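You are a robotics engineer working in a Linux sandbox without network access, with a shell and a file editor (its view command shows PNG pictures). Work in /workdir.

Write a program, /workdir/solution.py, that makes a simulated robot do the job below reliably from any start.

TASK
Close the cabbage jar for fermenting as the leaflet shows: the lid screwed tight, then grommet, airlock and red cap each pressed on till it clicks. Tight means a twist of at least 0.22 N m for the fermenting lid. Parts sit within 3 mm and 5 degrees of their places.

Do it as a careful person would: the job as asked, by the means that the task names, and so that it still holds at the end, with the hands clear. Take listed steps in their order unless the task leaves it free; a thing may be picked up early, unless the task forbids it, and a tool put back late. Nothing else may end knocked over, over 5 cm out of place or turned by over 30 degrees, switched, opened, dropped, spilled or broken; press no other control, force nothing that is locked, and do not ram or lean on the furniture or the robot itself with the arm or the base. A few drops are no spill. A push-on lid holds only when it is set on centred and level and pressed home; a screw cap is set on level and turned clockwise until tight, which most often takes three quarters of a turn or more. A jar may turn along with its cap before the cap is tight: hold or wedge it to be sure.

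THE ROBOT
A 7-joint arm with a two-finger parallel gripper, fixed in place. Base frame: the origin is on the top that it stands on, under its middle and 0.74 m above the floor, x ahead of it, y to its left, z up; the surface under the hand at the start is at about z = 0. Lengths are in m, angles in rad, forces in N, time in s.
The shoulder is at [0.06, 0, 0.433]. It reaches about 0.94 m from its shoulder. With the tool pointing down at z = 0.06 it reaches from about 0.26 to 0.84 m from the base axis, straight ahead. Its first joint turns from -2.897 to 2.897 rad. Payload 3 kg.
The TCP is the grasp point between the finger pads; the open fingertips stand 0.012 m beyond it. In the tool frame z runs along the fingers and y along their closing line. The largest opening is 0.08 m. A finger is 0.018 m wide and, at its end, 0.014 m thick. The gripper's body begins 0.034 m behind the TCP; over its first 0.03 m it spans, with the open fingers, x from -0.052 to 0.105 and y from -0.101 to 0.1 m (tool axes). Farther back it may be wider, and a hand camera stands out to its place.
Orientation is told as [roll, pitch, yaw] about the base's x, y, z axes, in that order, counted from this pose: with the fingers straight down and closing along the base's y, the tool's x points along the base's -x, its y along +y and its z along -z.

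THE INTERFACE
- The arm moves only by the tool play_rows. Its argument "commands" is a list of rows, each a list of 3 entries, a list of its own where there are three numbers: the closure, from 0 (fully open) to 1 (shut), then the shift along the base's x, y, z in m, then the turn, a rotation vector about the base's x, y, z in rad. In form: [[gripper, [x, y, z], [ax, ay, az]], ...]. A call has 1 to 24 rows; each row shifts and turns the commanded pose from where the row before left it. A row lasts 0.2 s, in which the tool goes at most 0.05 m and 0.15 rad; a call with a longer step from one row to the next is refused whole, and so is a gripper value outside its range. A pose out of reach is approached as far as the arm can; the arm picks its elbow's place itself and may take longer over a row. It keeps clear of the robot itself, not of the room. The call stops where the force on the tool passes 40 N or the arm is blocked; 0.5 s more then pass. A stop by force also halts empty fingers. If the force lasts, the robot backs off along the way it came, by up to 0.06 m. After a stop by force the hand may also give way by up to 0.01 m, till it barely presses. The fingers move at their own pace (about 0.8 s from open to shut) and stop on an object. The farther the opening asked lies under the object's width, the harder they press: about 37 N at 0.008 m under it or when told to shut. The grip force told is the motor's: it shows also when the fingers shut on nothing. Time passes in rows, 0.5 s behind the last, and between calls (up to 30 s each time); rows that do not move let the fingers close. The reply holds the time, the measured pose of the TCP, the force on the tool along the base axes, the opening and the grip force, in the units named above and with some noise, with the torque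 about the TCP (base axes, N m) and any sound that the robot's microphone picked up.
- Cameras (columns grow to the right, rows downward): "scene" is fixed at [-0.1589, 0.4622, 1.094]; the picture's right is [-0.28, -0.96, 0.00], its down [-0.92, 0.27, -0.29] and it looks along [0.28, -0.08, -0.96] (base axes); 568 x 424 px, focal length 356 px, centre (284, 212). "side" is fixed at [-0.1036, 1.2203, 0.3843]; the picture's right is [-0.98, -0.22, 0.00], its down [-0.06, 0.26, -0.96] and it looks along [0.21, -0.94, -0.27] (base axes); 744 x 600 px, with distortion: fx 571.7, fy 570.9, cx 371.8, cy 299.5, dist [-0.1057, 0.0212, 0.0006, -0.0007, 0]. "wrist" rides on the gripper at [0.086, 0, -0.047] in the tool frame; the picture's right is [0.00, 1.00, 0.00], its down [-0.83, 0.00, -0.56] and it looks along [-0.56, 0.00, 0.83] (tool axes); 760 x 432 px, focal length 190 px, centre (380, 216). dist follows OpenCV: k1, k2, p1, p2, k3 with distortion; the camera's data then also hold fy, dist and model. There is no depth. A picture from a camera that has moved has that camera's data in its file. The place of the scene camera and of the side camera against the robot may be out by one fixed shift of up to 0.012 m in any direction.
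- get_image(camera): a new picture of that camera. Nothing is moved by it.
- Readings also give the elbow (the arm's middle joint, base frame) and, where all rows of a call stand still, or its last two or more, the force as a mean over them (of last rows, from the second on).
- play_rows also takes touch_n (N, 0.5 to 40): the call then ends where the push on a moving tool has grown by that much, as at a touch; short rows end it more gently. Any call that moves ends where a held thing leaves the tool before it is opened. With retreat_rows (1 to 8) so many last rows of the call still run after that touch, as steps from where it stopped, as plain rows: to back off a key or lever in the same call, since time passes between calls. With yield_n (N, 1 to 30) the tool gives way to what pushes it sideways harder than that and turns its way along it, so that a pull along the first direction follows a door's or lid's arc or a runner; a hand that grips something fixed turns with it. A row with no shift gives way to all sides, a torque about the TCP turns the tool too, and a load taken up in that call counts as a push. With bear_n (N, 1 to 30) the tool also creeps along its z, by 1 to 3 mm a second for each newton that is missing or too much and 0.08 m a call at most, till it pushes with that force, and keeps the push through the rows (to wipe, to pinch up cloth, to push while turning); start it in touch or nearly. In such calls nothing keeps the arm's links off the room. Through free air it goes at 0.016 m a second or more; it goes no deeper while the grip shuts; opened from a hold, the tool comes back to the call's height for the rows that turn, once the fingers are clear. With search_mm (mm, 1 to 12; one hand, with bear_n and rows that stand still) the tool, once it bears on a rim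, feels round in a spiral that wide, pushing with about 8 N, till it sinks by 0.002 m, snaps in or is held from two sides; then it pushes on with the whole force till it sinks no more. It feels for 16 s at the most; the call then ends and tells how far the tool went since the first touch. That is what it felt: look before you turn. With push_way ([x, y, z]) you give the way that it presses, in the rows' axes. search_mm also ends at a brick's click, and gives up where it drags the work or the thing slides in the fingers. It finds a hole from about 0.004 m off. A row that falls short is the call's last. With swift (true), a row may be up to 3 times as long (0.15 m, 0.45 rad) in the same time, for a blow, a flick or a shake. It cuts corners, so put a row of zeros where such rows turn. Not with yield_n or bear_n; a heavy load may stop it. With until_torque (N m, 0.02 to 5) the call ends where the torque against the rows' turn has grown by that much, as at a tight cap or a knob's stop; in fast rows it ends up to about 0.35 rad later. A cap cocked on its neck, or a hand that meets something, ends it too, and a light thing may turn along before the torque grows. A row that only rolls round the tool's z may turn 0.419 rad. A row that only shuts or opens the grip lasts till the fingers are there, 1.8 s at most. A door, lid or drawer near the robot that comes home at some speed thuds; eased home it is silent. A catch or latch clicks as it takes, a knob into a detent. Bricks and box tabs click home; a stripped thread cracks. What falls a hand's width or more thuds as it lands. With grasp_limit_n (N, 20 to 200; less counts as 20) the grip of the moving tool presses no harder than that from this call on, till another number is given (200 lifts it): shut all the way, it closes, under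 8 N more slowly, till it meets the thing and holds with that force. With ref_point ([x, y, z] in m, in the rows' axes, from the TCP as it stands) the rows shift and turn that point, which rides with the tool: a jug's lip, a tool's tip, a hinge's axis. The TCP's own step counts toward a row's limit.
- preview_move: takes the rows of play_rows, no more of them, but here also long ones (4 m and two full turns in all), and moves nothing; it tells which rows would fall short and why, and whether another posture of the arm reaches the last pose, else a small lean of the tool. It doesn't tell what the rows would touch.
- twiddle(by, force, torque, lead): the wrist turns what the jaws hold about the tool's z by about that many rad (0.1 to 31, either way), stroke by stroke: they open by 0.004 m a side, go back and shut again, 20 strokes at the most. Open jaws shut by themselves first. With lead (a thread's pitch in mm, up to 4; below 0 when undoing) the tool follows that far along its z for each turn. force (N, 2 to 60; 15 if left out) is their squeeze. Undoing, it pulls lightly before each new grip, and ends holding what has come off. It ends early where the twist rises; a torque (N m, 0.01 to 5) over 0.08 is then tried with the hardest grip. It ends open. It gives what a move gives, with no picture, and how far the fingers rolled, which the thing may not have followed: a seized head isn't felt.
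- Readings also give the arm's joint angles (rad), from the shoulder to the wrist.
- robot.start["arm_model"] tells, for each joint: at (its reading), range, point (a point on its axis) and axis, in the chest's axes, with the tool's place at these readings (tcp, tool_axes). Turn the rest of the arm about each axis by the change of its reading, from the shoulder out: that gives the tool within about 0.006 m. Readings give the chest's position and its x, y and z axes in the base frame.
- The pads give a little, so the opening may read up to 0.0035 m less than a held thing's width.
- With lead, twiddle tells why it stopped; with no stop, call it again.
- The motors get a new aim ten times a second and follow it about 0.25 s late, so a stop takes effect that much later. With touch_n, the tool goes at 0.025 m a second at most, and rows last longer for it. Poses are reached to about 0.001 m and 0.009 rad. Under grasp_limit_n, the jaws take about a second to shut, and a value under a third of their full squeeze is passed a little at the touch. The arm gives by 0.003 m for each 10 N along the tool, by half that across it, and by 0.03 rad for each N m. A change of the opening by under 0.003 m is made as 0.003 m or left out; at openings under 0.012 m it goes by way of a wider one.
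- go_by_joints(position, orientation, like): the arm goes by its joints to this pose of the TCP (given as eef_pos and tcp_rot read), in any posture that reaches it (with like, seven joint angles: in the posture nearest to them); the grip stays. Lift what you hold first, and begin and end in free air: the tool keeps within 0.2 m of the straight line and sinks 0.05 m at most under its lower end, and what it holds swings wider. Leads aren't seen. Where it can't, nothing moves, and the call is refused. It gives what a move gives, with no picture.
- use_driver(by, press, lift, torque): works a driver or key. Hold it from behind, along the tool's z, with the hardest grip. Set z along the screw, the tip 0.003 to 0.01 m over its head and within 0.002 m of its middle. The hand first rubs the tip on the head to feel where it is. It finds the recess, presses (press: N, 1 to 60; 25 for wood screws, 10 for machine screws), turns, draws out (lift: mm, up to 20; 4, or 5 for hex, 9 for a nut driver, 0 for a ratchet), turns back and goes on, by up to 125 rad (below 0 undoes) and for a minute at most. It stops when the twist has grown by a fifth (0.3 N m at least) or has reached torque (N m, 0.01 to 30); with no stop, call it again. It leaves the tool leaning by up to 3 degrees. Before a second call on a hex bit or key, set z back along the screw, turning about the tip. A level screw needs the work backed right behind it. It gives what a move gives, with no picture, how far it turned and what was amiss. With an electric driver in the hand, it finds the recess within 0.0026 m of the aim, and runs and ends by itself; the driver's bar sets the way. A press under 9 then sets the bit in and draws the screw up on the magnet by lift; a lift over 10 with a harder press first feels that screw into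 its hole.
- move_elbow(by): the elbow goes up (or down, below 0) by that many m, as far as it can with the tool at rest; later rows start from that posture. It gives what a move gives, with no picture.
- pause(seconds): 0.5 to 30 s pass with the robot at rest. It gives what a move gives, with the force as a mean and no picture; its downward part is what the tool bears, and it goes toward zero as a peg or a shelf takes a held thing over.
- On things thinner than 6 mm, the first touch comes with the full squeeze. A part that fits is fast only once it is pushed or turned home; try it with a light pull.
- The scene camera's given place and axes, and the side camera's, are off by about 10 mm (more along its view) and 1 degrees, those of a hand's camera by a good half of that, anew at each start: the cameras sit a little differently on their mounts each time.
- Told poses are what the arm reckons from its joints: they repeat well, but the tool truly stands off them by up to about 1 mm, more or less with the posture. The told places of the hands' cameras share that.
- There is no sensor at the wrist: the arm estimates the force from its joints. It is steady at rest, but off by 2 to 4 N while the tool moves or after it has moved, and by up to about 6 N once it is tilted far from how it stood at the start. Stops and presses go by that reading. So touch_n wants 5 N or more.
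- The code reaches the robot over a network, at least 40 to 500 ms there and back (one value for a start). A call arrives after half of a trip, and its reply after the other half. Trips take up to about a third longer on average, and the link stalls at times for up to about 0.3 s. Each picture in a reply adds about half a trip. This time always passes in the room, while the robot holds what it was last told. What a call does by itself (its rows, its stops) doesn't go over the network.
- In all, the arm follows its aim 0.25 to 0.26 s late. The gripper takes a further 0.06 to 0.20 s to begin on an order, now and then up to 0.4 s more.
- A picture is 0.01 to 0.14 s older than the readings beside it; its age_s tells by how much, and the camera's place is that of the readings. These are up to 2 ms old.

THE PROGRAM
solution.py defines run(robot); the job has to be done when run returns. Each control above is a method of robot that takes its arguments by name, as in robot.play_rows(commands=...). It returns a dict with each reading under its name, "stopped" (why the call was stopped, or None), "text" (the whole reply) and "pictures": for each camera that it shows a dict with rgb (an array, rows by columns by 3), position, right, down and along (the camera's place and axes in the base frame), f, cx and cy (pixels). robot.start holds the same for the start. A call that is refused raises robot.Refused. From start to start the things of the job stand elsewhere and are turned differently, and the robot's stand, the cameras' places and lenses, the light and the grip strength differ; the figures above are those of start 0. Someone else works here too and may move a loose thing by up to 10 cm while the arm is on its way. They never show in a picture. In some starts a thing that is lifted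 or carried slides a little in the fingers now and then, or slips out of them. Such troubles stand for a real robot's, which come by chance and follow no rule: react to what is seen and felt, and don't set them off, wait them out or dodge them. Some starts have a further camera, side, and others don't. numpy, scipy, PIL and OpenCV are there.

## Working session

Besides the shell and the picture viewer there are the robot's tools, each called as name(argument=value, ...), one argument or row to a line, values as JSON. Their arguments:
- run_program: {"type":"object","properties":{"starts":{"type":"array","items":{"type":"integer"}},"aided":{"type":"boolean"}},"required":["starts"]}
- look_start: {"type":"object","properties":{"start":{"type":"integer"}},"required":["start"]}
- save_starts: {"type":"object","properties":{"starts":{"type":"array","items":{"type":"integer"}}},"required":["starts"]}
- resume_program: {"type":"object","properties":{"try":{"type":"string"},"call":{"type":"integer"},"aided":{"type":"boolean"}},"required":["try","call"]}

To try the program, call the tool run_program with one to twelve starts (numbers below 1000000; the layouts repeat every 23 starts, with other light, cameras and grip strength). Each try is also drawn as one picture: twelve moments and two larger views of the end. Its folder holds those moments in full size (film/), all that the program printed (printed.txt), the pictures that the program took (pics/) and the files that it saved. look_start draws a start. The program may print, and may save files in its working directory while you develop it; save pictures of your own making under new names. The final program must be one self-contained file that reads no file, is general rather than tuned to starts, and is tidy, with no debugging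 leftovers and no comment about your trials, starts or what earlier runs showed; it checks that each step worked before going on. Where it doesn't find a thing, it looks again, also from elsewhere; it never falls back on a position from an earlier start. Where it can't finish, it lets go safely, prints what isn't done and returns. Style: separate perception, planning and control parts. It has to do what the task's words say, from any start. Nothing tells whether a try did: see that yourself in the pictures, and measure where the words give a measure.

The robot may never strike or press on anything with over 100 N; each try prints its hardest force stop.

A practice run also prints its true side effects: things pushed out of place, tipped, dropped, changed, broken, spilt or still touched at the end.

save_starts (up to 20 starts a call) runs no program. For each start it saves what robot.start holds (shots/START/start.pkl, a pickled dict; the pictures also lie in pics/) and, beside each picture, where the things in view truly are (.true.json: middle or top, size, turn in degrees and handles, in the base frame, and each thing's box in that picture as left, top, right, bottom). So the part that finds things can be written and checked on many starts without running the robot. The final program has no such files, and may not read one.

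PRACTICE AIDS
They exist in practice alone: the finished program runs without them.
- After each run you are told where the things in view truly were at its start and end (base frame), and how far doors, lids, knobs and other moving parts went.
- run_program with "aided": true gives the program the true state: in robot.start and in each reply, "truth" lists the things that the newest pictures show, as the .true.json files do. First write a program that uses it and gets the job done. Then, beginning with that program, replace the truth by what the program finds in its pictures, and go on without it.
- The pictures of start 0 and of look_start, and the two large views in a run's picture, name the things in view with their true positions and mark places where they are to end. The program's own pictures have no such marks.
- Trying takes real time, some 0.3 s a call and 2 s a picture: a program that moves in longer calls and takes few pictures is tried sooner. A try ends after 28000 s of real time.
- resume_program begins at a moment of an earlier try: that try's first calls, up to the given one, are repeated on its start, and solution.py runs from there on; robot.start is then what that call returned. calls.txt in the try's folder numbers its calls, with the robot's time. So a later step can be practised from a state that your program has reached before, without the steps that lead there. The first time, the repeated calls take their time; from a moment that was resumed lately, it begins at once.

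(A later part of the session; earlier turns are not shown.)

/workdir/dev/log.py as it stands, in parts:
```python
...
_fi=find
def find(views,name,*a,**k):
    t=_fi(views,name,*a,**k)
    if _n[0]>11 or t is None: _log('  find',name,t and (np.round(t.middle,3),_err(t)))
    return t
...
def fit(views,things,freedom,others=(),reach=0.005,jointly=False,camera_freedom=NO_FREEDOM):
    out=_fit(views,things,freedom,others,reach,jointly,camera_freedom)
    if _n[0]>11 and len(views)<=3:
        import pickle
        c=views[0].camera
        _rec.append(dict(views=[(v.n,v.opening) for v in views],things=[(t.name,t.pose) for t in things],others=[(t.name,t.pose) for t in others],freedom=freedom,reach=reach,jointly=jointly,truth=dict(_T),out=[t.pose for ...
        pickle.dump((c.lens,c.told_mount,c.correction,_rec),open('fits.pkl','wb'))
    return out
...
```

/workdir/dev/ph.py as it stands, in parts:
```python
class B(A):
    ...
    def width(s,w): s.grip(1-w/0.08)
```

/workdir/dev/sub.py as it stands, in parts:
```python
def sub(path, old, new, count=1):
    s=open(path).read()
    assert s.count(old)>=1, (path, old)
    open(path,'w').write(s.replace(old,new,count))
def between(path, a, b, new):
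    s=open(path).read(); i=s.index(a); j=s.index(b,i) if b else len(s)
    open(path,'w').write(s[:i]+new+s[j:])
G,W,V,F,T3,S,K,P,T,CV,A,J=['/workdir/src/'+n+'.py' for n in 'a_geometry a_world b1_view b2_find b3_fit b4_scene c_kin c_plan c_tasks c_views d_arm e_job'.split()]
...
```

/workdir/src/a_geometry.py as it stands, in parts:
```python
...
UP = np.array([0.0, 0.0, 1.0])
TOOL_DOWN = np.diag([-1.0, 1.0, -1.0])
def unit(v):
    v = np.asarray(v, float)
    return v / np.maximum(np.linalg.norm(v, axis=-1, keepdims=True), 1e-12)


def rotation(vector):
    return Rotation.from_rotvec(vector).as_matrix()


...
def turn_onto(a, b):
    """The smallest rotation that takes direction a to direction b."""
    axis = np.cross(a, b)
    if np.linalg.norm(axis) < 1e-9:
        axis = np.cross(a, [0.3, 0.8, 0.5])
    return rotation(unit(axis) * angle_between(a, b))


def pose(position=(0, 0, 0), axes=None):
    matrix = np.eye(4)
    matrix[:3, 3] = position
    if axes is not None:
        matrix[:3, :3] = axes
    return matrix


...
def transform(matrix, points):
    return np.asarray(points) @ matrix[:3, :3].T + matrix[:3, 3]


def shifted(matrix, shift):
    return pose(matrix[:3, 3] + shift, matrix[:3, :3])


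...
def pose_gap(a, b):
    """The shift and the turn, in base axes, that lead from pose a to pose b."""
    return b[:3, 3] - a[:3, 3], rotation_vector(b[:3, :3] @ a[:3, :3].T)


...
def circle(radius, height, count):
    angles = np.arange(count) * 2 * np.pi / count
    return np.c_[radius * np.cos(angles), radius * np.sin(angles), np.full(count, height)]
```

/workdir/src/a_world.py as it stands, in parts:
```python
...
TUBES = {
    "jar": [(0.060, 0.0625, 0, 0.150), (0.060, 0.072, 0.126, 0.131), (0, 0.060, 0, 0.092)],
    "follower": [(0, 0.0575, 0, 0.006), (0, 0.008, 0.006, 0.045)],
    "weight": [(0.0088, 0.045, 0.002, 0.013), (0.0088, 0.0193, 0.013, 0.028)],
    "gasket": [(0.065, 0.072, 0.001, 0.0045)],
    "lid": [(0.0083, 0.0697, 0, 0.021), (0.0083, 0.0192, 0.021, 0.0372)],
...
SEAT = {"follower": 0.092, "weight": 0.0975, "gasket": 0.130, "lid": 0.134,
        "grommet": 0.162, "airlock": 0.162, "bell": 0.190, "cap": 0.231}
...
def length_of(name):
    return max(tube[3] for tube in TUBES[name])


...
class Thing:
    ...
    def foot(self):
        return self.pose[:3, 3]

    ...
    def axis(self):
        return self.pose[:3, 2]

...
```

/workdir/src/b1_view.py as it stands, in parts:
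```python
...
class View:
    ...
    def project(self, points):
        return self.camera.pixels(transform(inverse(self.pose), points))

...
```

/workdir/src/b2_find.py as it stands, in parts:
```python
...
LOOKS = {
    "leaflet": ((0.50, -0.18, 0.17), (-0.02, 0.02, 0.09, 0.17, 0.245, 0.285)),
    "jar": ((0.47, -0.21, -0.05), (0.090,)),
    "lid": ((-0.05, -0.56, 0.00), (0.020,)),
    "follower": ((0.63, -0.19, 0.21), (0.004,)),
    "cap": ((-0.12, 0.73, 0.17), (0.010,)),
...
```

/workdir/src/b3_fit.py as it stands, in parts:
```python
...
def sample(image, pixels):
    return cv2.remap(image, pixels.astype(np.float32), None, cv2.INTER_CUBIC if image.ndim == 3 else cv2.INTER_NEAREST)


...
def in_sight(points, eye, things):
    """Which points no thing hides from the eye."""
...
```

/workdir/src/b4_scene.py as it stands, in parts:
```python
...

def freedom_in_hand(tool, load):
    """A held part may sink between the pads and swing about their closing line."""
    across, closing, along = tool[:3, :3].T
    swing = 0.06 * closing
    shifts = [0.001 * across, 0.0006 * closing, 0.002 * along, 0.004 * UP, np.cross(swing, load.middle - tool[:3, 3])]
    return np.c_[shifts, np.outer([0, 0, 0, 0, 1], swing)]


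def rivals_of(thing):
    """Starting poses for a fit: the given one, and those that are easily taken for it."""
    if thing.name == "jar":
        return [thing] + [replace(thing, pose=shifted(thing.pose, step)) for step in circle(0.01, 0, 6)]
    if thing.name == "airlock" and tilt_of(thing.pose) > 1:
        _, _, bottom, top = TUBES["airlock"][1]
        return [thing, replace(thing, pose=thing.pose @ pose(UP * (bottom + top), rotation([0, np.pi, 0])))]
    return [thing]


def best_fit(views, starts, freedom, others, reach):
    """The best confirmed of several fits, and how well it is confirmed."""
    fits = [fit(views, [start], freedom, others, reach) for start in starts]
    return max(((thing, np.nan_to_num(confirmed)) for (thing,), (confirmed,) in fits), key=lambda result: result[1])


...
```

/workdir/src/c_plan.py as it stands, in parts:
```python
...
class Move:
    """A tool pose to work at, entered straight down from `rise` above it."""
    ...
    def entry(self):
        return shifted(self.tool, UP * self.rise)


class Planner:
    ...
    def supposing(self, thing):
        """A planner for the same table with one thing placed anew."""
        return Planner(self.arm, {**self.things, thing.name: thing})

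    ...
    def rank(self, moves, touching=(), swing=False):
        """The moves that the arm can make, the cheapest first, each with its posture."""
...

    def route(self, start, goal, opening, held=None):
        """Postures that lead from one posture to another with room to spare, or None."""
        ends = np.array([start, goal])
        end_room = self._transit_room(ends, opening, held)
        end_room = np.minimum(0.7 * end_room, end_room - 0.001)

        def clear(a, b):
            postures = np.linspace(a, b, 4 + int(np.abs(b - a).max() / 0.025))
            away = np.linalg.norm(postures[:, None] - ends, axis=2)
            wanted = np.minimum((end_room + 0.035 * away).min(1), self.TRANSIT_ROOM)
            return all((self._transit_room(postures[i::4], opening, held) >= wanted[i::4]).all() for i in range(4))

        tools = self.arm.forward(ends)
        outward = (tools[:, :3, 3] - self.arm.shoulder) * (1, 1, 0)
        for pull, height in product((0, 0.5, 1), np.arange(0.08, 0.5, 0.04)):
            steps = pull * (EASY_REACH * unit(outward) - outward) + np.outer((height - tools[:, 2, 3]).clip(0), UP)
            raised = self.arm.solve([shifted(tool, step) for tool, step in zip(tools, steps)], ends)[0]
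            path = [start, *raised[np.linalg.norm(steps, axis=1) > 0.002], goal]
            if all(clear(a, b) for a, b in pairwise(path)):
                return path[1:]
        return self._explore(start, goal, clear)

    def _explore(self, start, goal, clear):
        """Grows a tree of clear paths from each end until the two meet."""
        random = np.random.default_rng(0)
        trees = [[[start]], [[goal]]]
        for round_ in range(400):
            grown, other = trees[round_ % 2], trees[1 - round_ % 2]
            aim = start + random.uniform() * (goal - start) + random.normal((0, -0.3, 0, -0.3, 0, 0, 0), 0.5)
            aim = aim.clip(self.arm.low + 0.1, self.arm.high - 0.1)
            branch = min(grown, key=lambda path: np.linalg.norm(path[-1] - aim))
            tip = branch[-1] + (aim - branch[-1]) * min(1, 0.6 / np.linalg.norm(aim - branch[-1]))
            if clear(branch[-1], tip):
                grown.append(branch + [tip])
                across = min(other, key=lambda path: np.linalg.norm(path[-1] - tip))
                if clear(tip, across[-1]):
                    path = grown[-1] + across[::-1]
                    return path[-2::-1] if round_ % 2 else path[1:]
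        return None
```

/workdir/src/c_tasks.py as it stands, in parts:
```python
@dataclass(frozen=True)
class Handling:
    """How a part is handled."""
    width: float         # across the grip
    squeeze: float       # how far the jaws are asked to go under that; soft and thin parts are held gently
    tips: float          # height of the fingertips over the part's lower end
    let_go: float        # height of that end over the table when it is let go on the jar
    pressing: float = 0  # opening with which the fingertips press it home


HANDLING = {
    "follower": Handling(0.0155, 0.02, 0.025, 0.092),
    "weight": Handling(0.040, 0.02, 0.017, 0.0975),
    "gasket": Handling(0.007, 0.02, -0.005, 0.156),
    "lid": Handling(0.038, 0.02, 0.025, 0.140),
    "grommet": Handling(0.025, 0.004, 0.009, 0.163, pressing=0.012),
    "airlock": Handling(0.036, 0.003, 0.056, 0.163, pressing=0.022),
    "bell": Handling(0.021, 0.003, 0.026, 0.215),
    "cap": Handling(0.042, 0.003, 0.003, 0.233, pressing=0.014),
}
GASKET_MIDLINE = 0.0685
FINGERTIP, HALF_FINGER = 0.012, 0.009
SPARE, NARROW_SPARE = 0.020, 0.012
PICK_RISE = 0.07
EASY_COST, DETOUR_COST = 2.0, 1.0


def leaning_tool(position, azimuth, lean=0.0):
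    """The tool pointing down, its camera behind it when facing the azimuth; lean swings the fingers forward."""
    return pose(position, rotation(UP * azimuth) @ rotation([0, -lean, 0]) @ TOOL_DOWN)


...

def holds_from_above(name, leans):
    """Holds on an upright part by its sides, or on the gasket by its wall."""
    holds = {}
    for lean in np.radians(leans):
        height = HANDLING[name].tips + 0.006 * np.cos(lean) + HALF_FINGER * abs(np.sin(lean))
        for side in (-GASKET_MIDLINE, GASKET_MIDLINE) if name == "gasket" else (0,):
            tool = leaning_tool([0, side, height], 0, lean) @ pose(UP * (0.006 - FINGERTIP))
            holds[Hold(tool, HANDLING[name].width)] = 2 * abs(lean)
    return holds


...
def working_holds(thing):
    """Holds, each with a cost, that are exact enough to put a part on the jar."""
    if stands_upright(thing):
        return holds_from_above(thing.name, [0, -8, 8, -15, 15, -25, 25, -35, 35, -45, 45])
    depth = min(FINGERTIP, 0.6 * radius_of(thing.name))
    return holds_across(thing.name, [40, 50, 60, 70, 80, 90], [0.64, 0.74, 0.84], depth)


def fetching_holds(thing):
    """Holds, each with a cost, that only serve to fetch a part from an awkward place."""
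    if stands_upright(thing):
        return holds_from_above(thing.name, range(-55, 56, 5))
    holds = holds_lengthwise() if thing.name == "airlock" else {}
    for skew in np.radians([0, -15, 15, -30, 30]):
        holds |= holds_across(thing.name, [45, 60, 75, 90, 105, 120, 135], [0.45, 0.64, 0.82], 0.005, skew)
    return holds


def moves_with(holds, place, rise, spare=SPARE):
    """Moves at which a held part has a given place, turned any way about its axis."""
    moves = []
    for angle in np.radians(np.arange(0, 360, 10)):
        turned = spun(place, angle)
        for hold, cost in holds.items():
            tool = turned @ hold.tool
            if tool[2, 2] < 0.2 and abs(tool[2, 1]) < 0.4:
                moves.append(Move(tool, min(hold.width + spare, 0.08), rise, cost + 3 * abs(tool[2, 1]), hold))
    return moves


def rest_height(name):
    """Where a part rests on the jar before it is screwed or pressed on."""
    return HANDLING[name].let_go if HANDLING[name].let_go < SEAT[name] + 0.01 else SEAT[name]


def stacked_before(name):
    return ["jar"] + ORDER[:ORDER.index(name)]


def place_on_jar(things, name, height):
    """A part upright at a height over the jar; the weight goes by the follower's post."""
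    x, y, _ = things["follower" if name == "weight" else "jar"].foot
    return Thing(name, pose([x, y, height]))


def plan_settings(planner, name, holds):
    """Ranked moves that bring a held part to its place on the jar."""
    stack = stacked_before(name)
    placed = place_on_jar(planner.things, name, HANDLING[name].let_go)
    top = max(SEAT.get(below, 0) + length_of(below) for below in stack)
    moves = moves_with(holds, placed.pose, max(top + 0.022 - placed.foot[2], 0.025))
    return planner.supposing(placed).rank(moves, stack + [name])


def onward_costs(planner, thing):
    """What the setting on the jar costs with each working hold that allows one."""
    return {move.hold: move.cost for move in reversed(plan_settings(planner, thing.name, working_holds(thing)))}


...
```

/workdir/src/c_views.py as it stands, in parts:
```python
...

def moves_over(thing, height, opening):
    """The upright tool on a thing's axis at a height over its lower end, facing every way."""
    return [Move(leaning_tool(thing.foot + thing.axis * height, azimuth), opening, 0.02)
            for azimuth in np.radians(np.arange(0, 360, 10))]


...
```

```bash
cd /workdir; for s in 0 4 2; do echo == $s; awk '/^take airlock/{f=1} /^take bell/{f=0} f' runs/029_start$s/printed.txt | head -36 | cut -c1-150; done; echo == 21; awk '/^take cap/{f=1} f' runs/029_start21/printed.txt | head -24 | cut -c1-150
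```

```text
== 0
take airlock t 458.8 [0.3006 0.4024 0.2113]
  pic 47 fit airlock  conf 0.71 moved [-0.8  0.5  0. ] err [-1.4  0.2 -0.2] tilt 90/90 w 0.0644 ff 0.1
  pic 48 fit airlock  conf 0.71 moved [ 0.  -0.4  0. ] err [-1.4 -0.2 -0.2] tilt 90/90 w 0.0644 ff 0.1
  pic 49 fit airlock HELD conf 0.75 moved [-0.5  2.   0. ] err [-0.9 -0.2 -0.2] tilt 90/90 w 0.0484 ff 0.0
set_down t 488.0 [ 0.2059 -0.0282  0.0927]
  pic 50 fit airlock HELD conf 0.00 moved [ 0.  0. -0.] err [-132.   502.7   69.9] tilt 90/90 w 0.0484 ff 0.1
airlock: it is not in the hand; looking again
recover airlock t 498.1 [0.0602 0.4957 0.0926]
find_again airlock t 502.1 [0.0603 0.4958 0.1422]
  find airlock None
  find airlock (array([ 0.191, -0.023,  0.018]), 'err [-1.   0.4 -0.2] tilt 90/90')
take airlock t 532.6 [ 0.0727 -0.4133  0.4201]
  pic 59 fit airlock  conf 0.73 moved [-0.7  0.4  0. ] err [-1.7  0.8 -0.2] tilt 90/90 w 0.0640 ff 0.0
  pic 60 fit airlock  conf 0.68 moved [-0.1  0.   0. ] err [-1.8  0.9 -0.2] tilt 90/90 w 0.0640 ff 0.1
  pic 61 fit airlock HELD conf 0.69 moved [-0.9  0.5  0. ] err [-1.7  0.3 -0.2] tilt 90/90 w 0.0490 ff 0.1
set_down t 552.6 [ 0.2046 -0.0264  0.0932]
  pic 62 fit airlock HELD conf 0.01 moved [-0.1 -0.1 -0. ] err [-131.1  501.8   69.9] tilt 90/90 w 0.0490 ff 0.1
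airlock: it is not in the hand; looking again
recover airlock t 563.6 [0.0562 0.4961 0.0924]
find_again airlock t 567.4 [0.0567 0.4958 0.1423]
  find airlock None
  find airlock (array([ 0.19 , -0.022,  0.018]), 'err [-1.2  0.2 -0.2] tilt 90/90')
take airlock t 598.4 [ 0.073  -0.4139  0.42  ]
  pic 71 fit airlock  conf 0.73 moved [-0.5  0.1  0. ] err [-1.7  0.3 -0.2] tilt 90/90 w 0.0540 ff 0.0
  pic 72 fit airlock  conf 0.70 moved [-0.  -0.1  0. ] err [-1.7  0.2 -0.2] tilt 90/90 w 0.0540 ff 0.1
  pic 73 fit airlock HELD conf 0.20 moved [-0.1  0.2  0. ] err [-3.8 -3.6 -0.2] tilt 90/90 w 0.0390 ff 0.2
airlock: it is not in the hand; looking again
recover airlock t 618.1 [ 0.2049 -0.0264  0.0223]
find_again airlock t 621.9 [ 0.2046 -0.0263  0.0725]
  find airlock (array([ 0.192, -0.018,  0.018]), 'err [-1.4  0.1 -0.2] tilt 90/90')
take airlock t 634.6 [ 0.4116 -0.0471  0.2199]
  pic 77 fit airlock  conf 0.74 moved [-0.5  0.   0. ] err [-1.8  0.2 -0.2] tilt 90/90 w 0.0560 ff 0.0
  pic 78 fit airlock  conf 0.66 moved [ 0.  -0.1  0. ] err [-1.8  0.1 -0.2] tilt 90/90 w 0.0560 ff 0.0
  pic 79 fit airlock HELD conf 0.71 moved [-0.3  0.4  0. ] err [-1.   0.5 -0.2] tilt 90/90 w 0.0348 ff 18.0
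set_on_jar airlock t 656.0 [ 0.215  -0.0294  0.0891]
  pic 80 fit airlock HELD conf 0.57 moved [-0.8  0.1  1.3] err [ 0.  -1.   0.3] tilt 1/0 w 0.0348 ff 17.4
== 4
take airlock t 663.4 [0.4231 0.1453 0.213 ]
  pic 54 fit airlock  conf 0.80 moved [0.  1.1 0. ] err [ 0.2  0.9 -0.2] tilt 90/90 w 0.0642 ff 0.1
  pic 55 fit airlock  conf 0.65 moved [ 0.1 -0.2  0. ] err [ 0.3  0.6 -0.2] tilt 90/90 w 0.0642 ff 0.0
  pic 56 fit airlock HELD conf 0.61 moved [0.1 0.  0. ] err [ 0.4  0.7 -0.2] tilt 90/90 w 0.0492 ff 0.0
set_down t 698.9 [0.2265 0.0205 0.0936]
  pic 57 fit airlock HELD conf 0.04 moved [-0.2 -0.4  0.1] err [ 70.3 335.4  69.7] tilt 90/90 w 0.0492 ff 0.0
airlock: it is not in the hand; looking again
recover airlock t 709.5 [0.3012 0.4002 0.0926]
find_again airlock t 714.5 [0.3004 0.4001 0.1422]
  find airlock None
  find airlock (array([0.21 , 0.044, 0.018]), 'err [ 0.1 -0.3 -0.2] tilt 90/90')
take airlock t 756.7 [ 0.073  -0.4137  0.4201]
  pic 66 fit airlock  conf 0.82 moved [0. 1. 0.] err [ 0.1  0.7 -0.2] tilt 90/90 w 0.0639 ff 0.0
  pic 67 fit airlock  conf 0.69 moved [-0.  -0.2  0. ] err [ 0.1  0.5 -0.2] tilt 90/90 w 0.0639 ff 0.0
  pic 68 fit airlock HELD conf 0.65 moved [-2.3 -1.2  0. ] err [-0.3  0.3 -0.1] tilt 90/90 w 0.0490 ff 0.1
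set_down t 785.8 [0.2253 0.0202 0.0927]
  pic 69 fit airlock HELD conf 0.03 moved [-0.2 -0.1 -0.6] err [ 72.5 338.1  69.4] tilt 90/90 w 0.0490 ff 0.1
airlock: it is not in the hand; looking again
recover airlock t 796.3 [0.2992 0.402  0.0921]
find_again airlock t 801.5 [0.2994 0.4014 0.1415]
  find airlock None
  find airlock (array([0.207, 0.042, 0.018]), 'err [-0.2 -0.2 -0.2] tilt 90/90')
take airlock t 841.6 [ 0.0728 -0.4135  0.4201]
  pic 78 fit airlock  conf 0.79 moved [-0.2  0.7  0. ] err [-0.3  0.5 -0.2] tilt 90/90 w 0.0639 ff 0.0
  pic 79 fit airlock  conf 0.62 moved [0.  0.5 0. ] err [-0.3  0.9 -0.2] tilt 90/90 w 0.0639 ff 0.1
  pic 80 fit airlock HELD conf 0.66 moved [-1.  -1.2  0. ] err [-0.3  0.8 -0.2] tilt 90/90 w 0.0490 ff 0.1
set_down t 870.2 [0.2231 0.0192 0.0932]
  pic 81 fit airlock HELD conf 0.02 moved [0. 0. 1.] err [ 74.3 339.3  71.3] tilt 90/90 w 0.0490 ff 0.1
airlock: it is not in the hand; looking again
recover airlock t 880.6 [0.3056 0.3935 0.0928]
find_again airlock t 885.5 [0.3054 0.3934 0.1427]
  find airlock None
  find airlock (array([0.206, 0.041, 0.018]), 'err [-0.2  0.1 -0.2] tilt 90/90')
take airlock t 925.4 [ 0.0727 -0.4136  0.4198]
  pic 90 fit airlock  conf 0.82 moved [-0.2  0.9  0. ] err [-0.4  1.  -0.2] tilt 90/90 w 0.0639 ff 0.0
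  pic 91 fit airlock  conf 0.67 moved [0.1 0.  0. ] err [-0.3  1.  -0.2] tilt 90/90 w 0.0639 ff 0.1
== 2
take airlock t 656.2 [ 0.4213 -0.0891  0.222 ]
  pic 66 fit airlock  conf 0.60 moved [-1.4 -0.4  0. ] err [ 14.4 -12.1  -0.2] tilt 90/90 w 0.0557 ff 0.1
  pic 67 fit airlock  conf 0.53 moved [-0.1 -0.3  0. ] err [ 14.2 -12.4  -0.2] tilt 90/90 w 0.0557 ff 0.1
  pic 68 fit airlock HELD conf 0.49 moved [ 0.  -0.2  0. ] err [ 14.3 -12.6  -0.2] tilt 90/90 w 0.0355 ff 17.6
   stop t 678.4 [0.8239, -0.2989, 0.0578] [0.7, 0.9, 1.5] stopped in row 9: the held thing left the tool; the commanded pose is 
airlock: it has slipped out of the fingers; looking again
recover airlock t 678.4 [ 0.8239 -0.2989  0.0578]
find_again airlock t 682.0 [ 0.8238 -0.2985  0.1081]
  find airlock (array([ 0.851, -0.312,  0.018]), 'err [ 16.4 -10.6  -0.2] tilt 90/90')
take airlock t 700.3 [ 0.6554 -0.2463  0.2202]
  pic 72 fit airlock  conf 0.61 moved [ 0.1 -0.5  0. ] err [ 16.4 -11.1  -0.2] tilt 90/90 w 0.0560 ff 0.1
  pic 73 fit airlock  conf 0.53 moved [-0.3 -0.   0. ] err [ 16.1 -11.1  -0.2] tilt 90/90 w 0.0560 ff 0.1
  pic 74 fit airlock HELD conf 0.48 moved [1.1 0.7 0. ] err [ 16.2 -10.4  -0.2] tilt 90/91 w 0.0349 ff 17.4
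set_on_jar airlock t 718.8 [ 0.8298 -0.2944  0.089 ]
  pic 75 fit airlock HELD conf 0.19 moved [1.1 0.3 2.7] err [ 18.5  -1.3 -18.5] tilt 2/179 w 0.0339 ff 19.4
airlock: it is not in the hand; looking again
recover airlock t 725.8 [ 0.4214 -0.0898  0.2687]
   HEARD thud t 727.0
find_jar_again airlock t 729.5 [ 0.4217 -0.0898  0.3187]
  pic 77 fit lid+grommet  conf 0.81 moved [0.3 0.1 0. ] err [ 1.6  0.3 -0.4] tilt 0/0 w 0.0797 ff 0.1
  pic 77 find_near airlock conf [0.14] None
find_again airlock t 749.9 [ 0.4204 -0.0888  0.3012]
  find airlock None
  find airlock (array([ 0.132, -0.017,  0.018]), 'err [-15.6   4.5  -0.2] tilt 90/91')
take airlock t 780.3 [0.0728 0.4137 0.42  ]
airlock: the arm finds no way there; looking again
recover airlock t 780.3 [0.0728 0.4137 0.42  ]
find_again airlock t 785.9 [0.073  0.4134 0.4705]
  find airlock (array([ 0.132, -0.016,  0.018]), 'err [-15.8   4.6  -0.2] tilt 90/91')
take airlock t 797.8 [ 0.4112 -0.0516  0.2195]
airlock: the arm finds no way there; looking again
recover airlock t 797.8 [ 0.4112 -0.0516  0.2195]
find_again airlock t 802.2 [ 0.4117 -0.0516  0.2695]
  find airlock (array([ 0.132, -0.017,  0.018]), 'err [-15.7   4.5  -0.2] tilt 90/91')
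take airlock t 814.9 [ 0.4121 -0.0512  0.2199]
airlock: the arm finds no way there; looking again
== 21
take cap t 610.9 [0.1189 0.4247 0.2845]
  pic 61 fit cap  conf 0.79 moved [-0.1 -0.3  0. ] err [-0.6 -0.3  0. ] tilt 0/0 w 0.0619 ff 0.2
  pic 62 fit cap  conf 0.81 moved [0.1 0.3 0. ] err [-0.5 -0.   0. ] tilt 0/0 w 0.0619 ff 0.0
  pic 63 fit cap HELD conf 0.79 moved [-0.5  0.3  0. ] err [-0.   0.3  0. ] tilt 0/0 w 0.0410 ff 17.9
set_on_jar cap t 634.8 [0.3421 0.1285 0.0851]
   REFUSED [ 0.32  0.46  0.28  2.81  0.83 -0.17  1.68] [-0.02 -0.52  0.56  2.97  0.44  0.68  2.05]
   REFUSED [ 0.32  0.46  0.28  2.81  0.83 -0.17  1.68] [-0.07 -0.35  0.63  2.99  0.45  0.49  2.05]
   REFUSED [ 0.32  0.46  0.28  2.81  0.83 -0.17  1.68] [-0.02 -0.52  0.56  2.97  0.44  0.68  2.05]
   REFUSED [ 0.32  0.46  0.28  2.81  0.83 -0.17  1.68] [-0.02 -0.52  0.56  2.97  0.44  0.68  2.05]
   REFUSED [ 0.32  0.46  0.28  2.81  0.83 -0.17  1.68] [-0.02 -0.52  0.56  2.97  0.44  0.68  2.05]
   REFUSED [ 0.32  0.46  0.28  2.81  0.83 -0.17  1.68] [-0.07 -0.35  0.63  2.99  0.45  0.49  2.05]
cap: the arm finds no way there; looking again
recover cap t 634.8 [0.3421 0.1285 0.0851]
set_on_jar cap t 638.8 [0.3418 0.1287 0.1352]
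   REFUSED [ 0.8   0.22 -0.16  2.89  0.81  0.05  1.75] [-0.02 -0.52  0.56  2.97  0.44  0.68  2.05]
   REFUSED [ 0.8   0.22 -0.16  2.89  0.81  0.05  1.75] [-0.07 -0.35  0.62  2.99  0.45  0.49  2.05]
   REFUSED [ 0.8   0.22 -0.16  2.89  0.81  0.05  1.75] [-0.02 -0.52  0.56  2.97  0.44  0.68  2.05]
   REFUSED [ 0.8   0.22 -0.16  2.89  0.81  0.05  1.75] [-0.02 -0.52  0.56  2.97  0.44  0.68  2.05]
   REFUSED [ 0.8   0.22 -0.16  2.89  0.81  0.05  1.75] [-0.02 -0.52  0.56  2.97  0.44  0.68  2.05]
   REFUSED [ 0.8   0.22 -0.16  2.89  0.81  0.05  1.75] [-0.07 -0.35  0.62  2.99  0.45  0.49  2.05]
cap: the arm finds no way there; looking again
recover cap t 638.8 [0.3418 0.1287 0.1352]
set_on_jar cap t 642.7 [0.3421 0.129  0.1854]
  pic 64 fit cap HELD conf 0.81 moved [-1.5 -0.2 -0.9] err [-1.  -0.3 -1.1] tilt 1/0 w 0.0410 ff 18.2
```

```bash
cd /workdir; cp -r src dev/src_029; cat dev/sub.py; cat > src/d_arm.py <<'EOF'
# =============================================================================
# Control
# =============================================================================

class Setback(Exception):
    """A step did not go as planned; the job looks again and retries it."""


class Arm:
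    """Moves the robot and keeps its newest readings."""

    FULL_OPENING = 0.08
    STILL = np.zeros(3), np.zeros(3)

    def __init__(self, robot):
        self.robot = robot
        self.reply = robot.start
        self.closure = 1 - self.opening / self.FULL_OPENING
        self.catches = 0  # push fits heard to snap in, less those heard to pop out

    @property
    def tool(self):
        return pose(self.reply["eef_pos"], Rotation.from_euler("xyz", self.reply["tcp_rot"]).as_matrix() @ TOOL_DOWN)

    @property
    def joints(self):
        return np.array(self.reply["joint angles"])

    @property
    def opening(self):
        return self.reply["gripper_width"]

    @property
    def force(self):
        return np.array(self.reply.get("mean force") or self.reply["contact_force"])

    def _listen(self, reply):
        heard = str(reply.get("heard", ""))
        self.catches += heard.count("snap") + heard.count("click") - heard.count("pop")
        return reply

    def _note(self, reply):
        """Keeps a move's readings and tells why it was stopped, if it was."""
        self.reply = self._listen(reply)
        if "left the tool" in (reply["stopped"] or ""):
            raise Setback("it has slipped out of the fingers")
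        return reply["stopped"]

    def picture(self):
        """A picture of the hand camera, taken at rest."""
        self.hold(2)
        return self._listen(self.robot.get_image(camera="wrist"))["pictures"]["wrist"]

    # --- moving ---

    def play(self, steps, **options):
        """Plays (shift, turn) steps and tells why they were stopped, if they were."""
        rows = [[float(np.clip(self.closure, 0, 1)), list(map(float, shift)), list(map(float, turn))]
                for shift, turn in steps]
        for first in range(0, len(rows), 24):
            if self._note(self.robot.play_rows(commands=rows[first:first + 24], **options)):
                break
        return self.reply["stopped"]

    def hold(self, rows=1, **options):
        return self.play([self.STILL] * rows, **options)

    def line(self, goal, step=0.01, **options):
        shift, turn = pose_gap(self.tool, goal)
        count = int(max(1, np.ceil(np.linalg.norm(shift) / step), np.ceil(np.linalg.norm(turn) / 0.08)))
        return self.play([(shift / count, turn / count)] * count, **options)

    def is_at(self, goal, within, turned):
        shift, turn = pose_gap(self.tool, goal)
        return np.linalg.norm(shift) < within and np.linalg.norm(turn) < turned

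    def settle(self, goal, within=0.0004):
        """Small corrections until the tool stands at the goal."""
        for _ in range(4):
            if self.is_at(goal, within, 0.008):
                return
            if self.line(goal, step=0.006):
                raise Setback("the hand met something")
        if not self.is_at(goal, 0.003, 0.05):
            raise Setback("the hand does not get there")

    def lift(self, height):
        return self.line(shifted(self.tool, UP * height), step=0.005)

    def feel_down(self, goal):
        """Down to a pose, or until the hand feels something; it goes gently over the last stretch."""
        if self.tool[2, 3] - goal[2, 3] > 0.014 and self.line(shifted(goal, UP * 0.010), step=0.003, touch_n=7):
            return True
        return bool(self.line(goal, step=0.001, touch_n=6))

    def swing(self, joints, tool):
        """Goes joint by joint to a posture with the tool at the given pose; tells whether the arm agreed."""
        angles = Rotation.from_matrix(tool[:3, :3] @ TOOL_DOWN).as_euler("xyz")
        try:
            reply = self.robot.go_by_joints(position=tool[:3, 3].tolist(), orientation=angles.tolist(),
                                            like=np.asarray(joints).tolist())
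        except self.robot.Refused:
            return False
        if self._note(reply):
            raise Setback("the arm was stopped on its way")
        return True

    # --- gripping, pressing and twisting ---

    def open_to(self, width):
        closure = 1 - np.clip(width, 0, self.FULL_OPENING) / self.FULL_OPENING
        if abs(closure - self.closure) > 0.01:
            self.closure = closure
            self.hold()

    def grips(self, width):
        """Whether the pads press on something of about this width."""
        return self.reply["finger_force"] > 1.5 and self.opening > 0.4 * width

    def grip(self, width, squeeze):
        """Shuts to a little under a width, and farther until the pads press."""
        first = min(width, self.opening) - squeeze
        for asked in first - 0.0035 * np.arange(6):
            self.open_to(asked)
            if self.reply["finger_force"] > 3:
                break

    def press(self, most):
        """Presses down in small steps until something clicks or the push is at its most, and eases off.

        The arm tends outward under a push, so each step leads inward a little and yields to any side load.
        """
        way = 0.0008 * (-UP - 0.15 * unit(self.tool[:3, 3] * (1, 1, 0)))
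        self.hold(3)
        idle, catches, gone = self.force, self.catches, np.zeros(3)
        for _ in range(24):
            load = self.force - idle
            if self.catches != catches or load[2] > most:
                break
            step = way + 0.0001 * load * (1, 1, 0)
            if self.play([(step, np.zeros(3))] + [self.STILL] * 2):
                return
            gone += step
        for _ in range(2):
            self.play([(-gone / 6, np.zeros(3))] * 3)

    def twist(self, angle, torque=0.4):
        """Turns a screw cap clockwise, or back, stroke by stroke; tells whether the twist rose to the torque."""
        stopped = self._note(self.robot.twiddle(by=angle, force=15, torque=torque, lead=float(np.copysign(4, angle))))
        self.closure = 1 - self.opening / self.FULL_OPENING
        return "rose to the torque" in (stopped or "")


EOF
cat > dev/e1.py <<'EOF'
exec(open('/workdir/dev/sub.py').read())
# --- handling ---
between(T,'@dataclass(frozen=True)\nclass Handling:','GASKET_MIDLINE =','''@dataclass(frozen=True)
class Handling:
    """How a part is handled."""
    width: float      # across the grip
    squeeze: float    # how far the jaws are asked to go under that; soft and thin parts are held gently
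    tips: float       # height of the fingertips over the part's lower end
    rest: float       # height of that end over the table on the jar, before it is screwed or pressed on
    fall: float = 0   # how far above that it is let go, where the fingers cannot follow it

    @property
    def let_go(self):
        return self.rest + self.fall


HANDLING = {
    "follower": Handling(0.0155, 0.02, 0.025, 0.092),
    "weight": Handling(0.040, 0.02, 0.017, 0.0975),
    "gasket": Handling(0.007, 0.02, -0.005, 0.130, fall=0.028),
    "lid": Handling(0.038, 0.02, 0.025, 0.140),
    "grommet": Handling(0.025, 0.007, 0.009, 0.163),
    "airlock": Handling(0.036, 0.003, 0.056, 0.163),
    "bell": Handling(0.021, 0.003, 0.026, 0.190, fall=0.028),
    "cap": Handling(0.042, 0.003, 0.003, 0.233, fall=0.0025),
}
# The push fits, and the opening with which the fingertips press each of them home.
PRESSED = {"grommet": 0.012, "airlock": 0.022, "cap": 0.0}
''')
sub(T,'''def holds_from_above(name, leans):
    """Holds on an upright part by its sides, or on the gasket by its wall."""
    holds = {}
    for lean in np.radians(leans):
        height = HANDLING[name].tips + 0.006 * np.cos(lean) + HALF_FINGER * abs(np.sin(lean))
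''','''def holds_from_above(thing, leans):
    """Holds on an upright part by its sides, or on the gasket by its wall."""
    name, holds = thing.name, {}
    tips = max(HANDLING[name].tips, 0.001 - thing.foot[2])
    for lean in np.radians(leans):
        height = tips + 0.006 * np.cos(lean) + HALF_FINGER * abs(np.sin(lean))
''')
sub(T,'holds_from_above(thing.name, [0,','holds_from_above(thing, [0,')
sub(T,'holds_from_above(thing.name, range','holds_from_above(thing, range')
sub(T,'''def moves_with(holds, place, rise, spare=SPARE):
    """Moves at which a held part has a given place, turned any way about its axis."""''','''def moves_with(holds, place, rise, spare=SPARE, roll=0.4):
    """Moves at which a held part has a given place, turned any way about its axis; the hand may roll so far."""''')
sub(T,'abs(tool[2, 1]) < 0.4:','abs(tool[2, 1]) < roll:')
between(T,'def rest_height(name):','def stacked_before','')
between(T,'def plan_settings(','def onward_costs','''def hover_height(name):
    """The height from which a held part is aimed a last time at its place on the jar."""
    top = max(SEAT.get(below, 0) + length_of(below) for below in stacked_before(name))
    return max(top + 0.008, HANDLING[name].let_go + 0.011)


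def plan_settings(planner, name, holds):
    """Ranked moves that bring a held part to its place on the jar; the gasket, which may droop, comes in high."""
    placed = place_on_jar(planner.things, name, HANDLING[name].let_go)
    rise = hover_height(name) + (0.055 if name == "gasket" else 0.014) - placed.foot[2]
    moves = moves_with(holds, placed.pose, rise, roll=0.7)
    return planner.supposing(placed).rank(moves, stacked_before(name) + [name])


''')
s=open(CV).read(); s=s[:s.index('def moves_over(')]+'''def plan_over(planner, thing, height, opening):
    """Ranked moves of the upright tool onto a part's axis, with the fingertips so high over its lower end."""
    place = thing.foot + thing.axis * (height + FINGERTIP)
    moves = [Move(leaning_tool(place, azimuth), opening, 0.03) for azimuth in np.radians(np.arange(0, 360, 10))]
    return planner.rank(moves, [thing.name])


'''; open(CV,'w').write(s)
# --- routes ---
sub(P,'''    def route(self, start, goal, opening, held=None):
        """Postures that lead from one posture to another with room to spare, or None."""''','''    def route(self, start, goal, opening, held=None, variant=0):
        """Postures that lead from one posture to another with room to spare, or None; variants go higher."""''')
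sub(P,'product((0, 0.5, 1), np.arange(0.08, 0.5, 0.04)):','product((0, 0.5, 1), np.arange(0.08, 0.5, 0.04)):')
sub(P,'''        for pull, height in product((0, 0.5, 1), np.arange(0.08, 0.5, 0.04)):''','''        ways = product((0, 0.5, 1), np.arange(0.08, 0.5, 0.04))
        for pull, height in sorted(ways, key=lambda way: way[0] < variant / 2) if variant < 3 else ():''')
sub(P,'or None; variants go higher.','or None; each variant differs.')
sub(P,'return self._explore(start, goal, clear)','return self._explore(start, goal, clear, np.random.default_rng(variant))')
sub(P,'def _explore(self, start, goal, clear):','def _explore(self, start, goal, clear, random):')
sub(P,'        random = np.random.default_rng(0)\n','')
# --- perception ---
between(S,'def freedom_in_hand(','def rivals_of(','''def freedom_in_hand(tool, load):
    """A held part may sink between the pads and swing about their closing line; the gasket may also droop."""
    across, closing, along = tool[:3, :3].T
    turns = [0.06 * closing] + [0.1 * across] * (load.name == "gasket")
    rows = [np.r_[shift, 0, 0, 0] for shift in (0.001 * across, 0.0006 * closing, 0.002 * along, 0.004 * UP)]
    return np.array(rows + [np.r_[np.cross(turn, load.middle - tool[:3, 3]), turn] for turn in turns])


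def rivals_in_hand(tool, load):
    """Poses into which a held part may have been squared up by the pads, or have slid or swung."""
    across, closing, _ = tool[:3, :3].T
    turns = [rotation(angle * closing) for angle in (-0.4, -0.2, 0.2, 0.4)]
    if load.name == "gasket":
        turns += [rotation(angle * across) for angle in (-0.5, -0.35, -0.2, 0.2, 0.35, 0.5)]
    else:
        turns.append(turn_onto(load.axis, load.axis - closing * (load.axis @ closing)))
    motions = [pose(tool[:3, 3], turn) @ pose(-tool[:3, 3]) for turn in turns] + [pose(-UP * 0.009)]
    return [replace(load, pose=motion @ load.pose) for motion in motions]


''')
between(S,'def best_fit(','def find(','''def tint_shown(views, thing, others):
    """How much of a round part's tint the views show where each of its sections should be."""
    likenesses, shares = [view.likeness(LOOKS[thing.name][0]) for view in views], []
    for inner, outer, bottom, top in TUBES[thing.name]:
        points, seen = transform(thing.pose, circle((inner + outer) / 2, (bottom + top) / 2, 36)), []
        for view, likeness in zip(views, likenesses):
            pixels = view.project(points)[None]
            keep = (sample(view.beside_gripper, pixels)[0] > 0) & in_sight(points, view.eye, others)
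            seen.extend(sample(likeness, pixels)[0][keep])
        shares += [np.mean(seen)] if seen else []
    return float(np.mean(shares)) if shares else 0.0


def best_fit(views, starts, freedom, others, reach):
    """Of several fits the one whose edges and tint agree best, and how well its edges are confirmed."""
    fits = [(thing, float(np.nan_to_num(confirmed)))
            for (thing,), (confirmed,) in (fit(views, [start], freedom, others, reach) for start in starts)]
    if len(fits) == 1:
        return fits[0]
    return max(fits, key=lambda entry: entry[1] + (entry[0].name != "jar") * tint_shown(views, entry[0], others))


''')
EOF
python3 dev/e1.py; sed -n '/def route/,/def _explore/p' src/c_plan.py; python3 - <<'EOF'
import pickle
d=pickle.load(open('/workdir/runs/029_start2/fits.pkl','rb')); r=d[3][0]; print(r.keys(), r['views'], len(d[3]))
EOF
ls dev
```

```text
def sub(path, old, new, count=1):
    s=open(path).read()
    assert s.count(old)>=1, (path, old)
    open(path,'w').write(s.replace(old,new,count))
def between(path, a, b, new):
    s=open(path).read(); i=s.index(a); j=s.index(b,i) if b else len(s)
    open(path,'w').write(s[:i]+new+s[j:])
G,W,V,F,T3,S,K,P,T,CV,A,J=['/workdir/src/'+n+'.py' for n in 'a_geometry a_world b1_view b2_find b3_fit b4_scene c_kin c_plan c_tasks c_views d_arm e_job'.split()]
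L='/workdir/dev/log.py'
    def route(self, start, goal, opening, held=None, variant=0):
        """Postures that lead from one posture to another with room to spare, or None; each variant differs."""
        ends = np.array([start, goal])
        end_room = self._transit_room(ends, opening, held)
        end_room = np.minimum(0.7 * end_room, end_room - 0.001)

        def clear(a, b):
            postures = np.linspace(a, b, 4 + int(np.abs(b - a).max() / 0.025))
            away = np.linalg.norm(postures[:, None] - ends, axis=2)
            wanted = np.minimum((end_room + 0.035 * away).min(1), self.TRANSIT_ROOM)
            return all((self._transit_room(postures[i::4], opening, held) >= wanted[i::4]).all() for i in range(4))

        tools = self.arm.forward(ends)
        outward = (tools[:, :3, 3] - self.arm.shoulder) * (1, 1, 0)
        ways = product((0, 0.5, 1), np.arange(0.08, 0.5, 0.04))
        for pull, height in sorted(ways, key=lambda way: way[0] < variant / 2) if variant < 3 else ():
            steps = pull * (EASY_REACH * unit(outward) - outward) + np.outer((height - tools[:, 2, 3]).clip(0), UP)
            raised = self.arm.solve([shifted(tool, step) for tool, step in zip(tools, steps)], ends)[0]
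            path = [start, *raised[np.linalg.norm(steps, axis=1) > 0.002], goal]
            if all(clear(a, b) for a, b in pairwise(path)):
                return path[1:]
        return self._explore(start, goal, clear, np.random.default_rng(variant))

    def _explore(self, start, goal, clear, random):
dict_keys(['views', 'things', 'others', 'freedom', 'reach', 'jointly', 'truth', 'out', 'conf']) [(12, 0.0352)] 91
base.py
cal
cal0.py
cal1.py
cal2.py
d6.npy
e1.py
f2.py
f3.py
f4.py
f5.py
feas.py
hand.py
leaf.png
lib.py
log.py
m0.png
m1.png
m2.png
m3.png
mk.sh
mont.py
o1.txt
o2.txt
par.sh
ph.py
ph2.py
pics.sh
plate.py
press.py
probe_a.py
probe_pop.py
probe_pry.py
probe_pull.py
probe_screw.py
probe_search.py
prof.py
prof2.py
room.py
show.py
src_029
sub.py
sum.py
summ.py
sv.py
t1.py
t2.py
t3.py
t4.py
t5.py
t6.py
t7.py
t8.py
t_kin.py
truth.py
v.png
v1.png
v2.png
```

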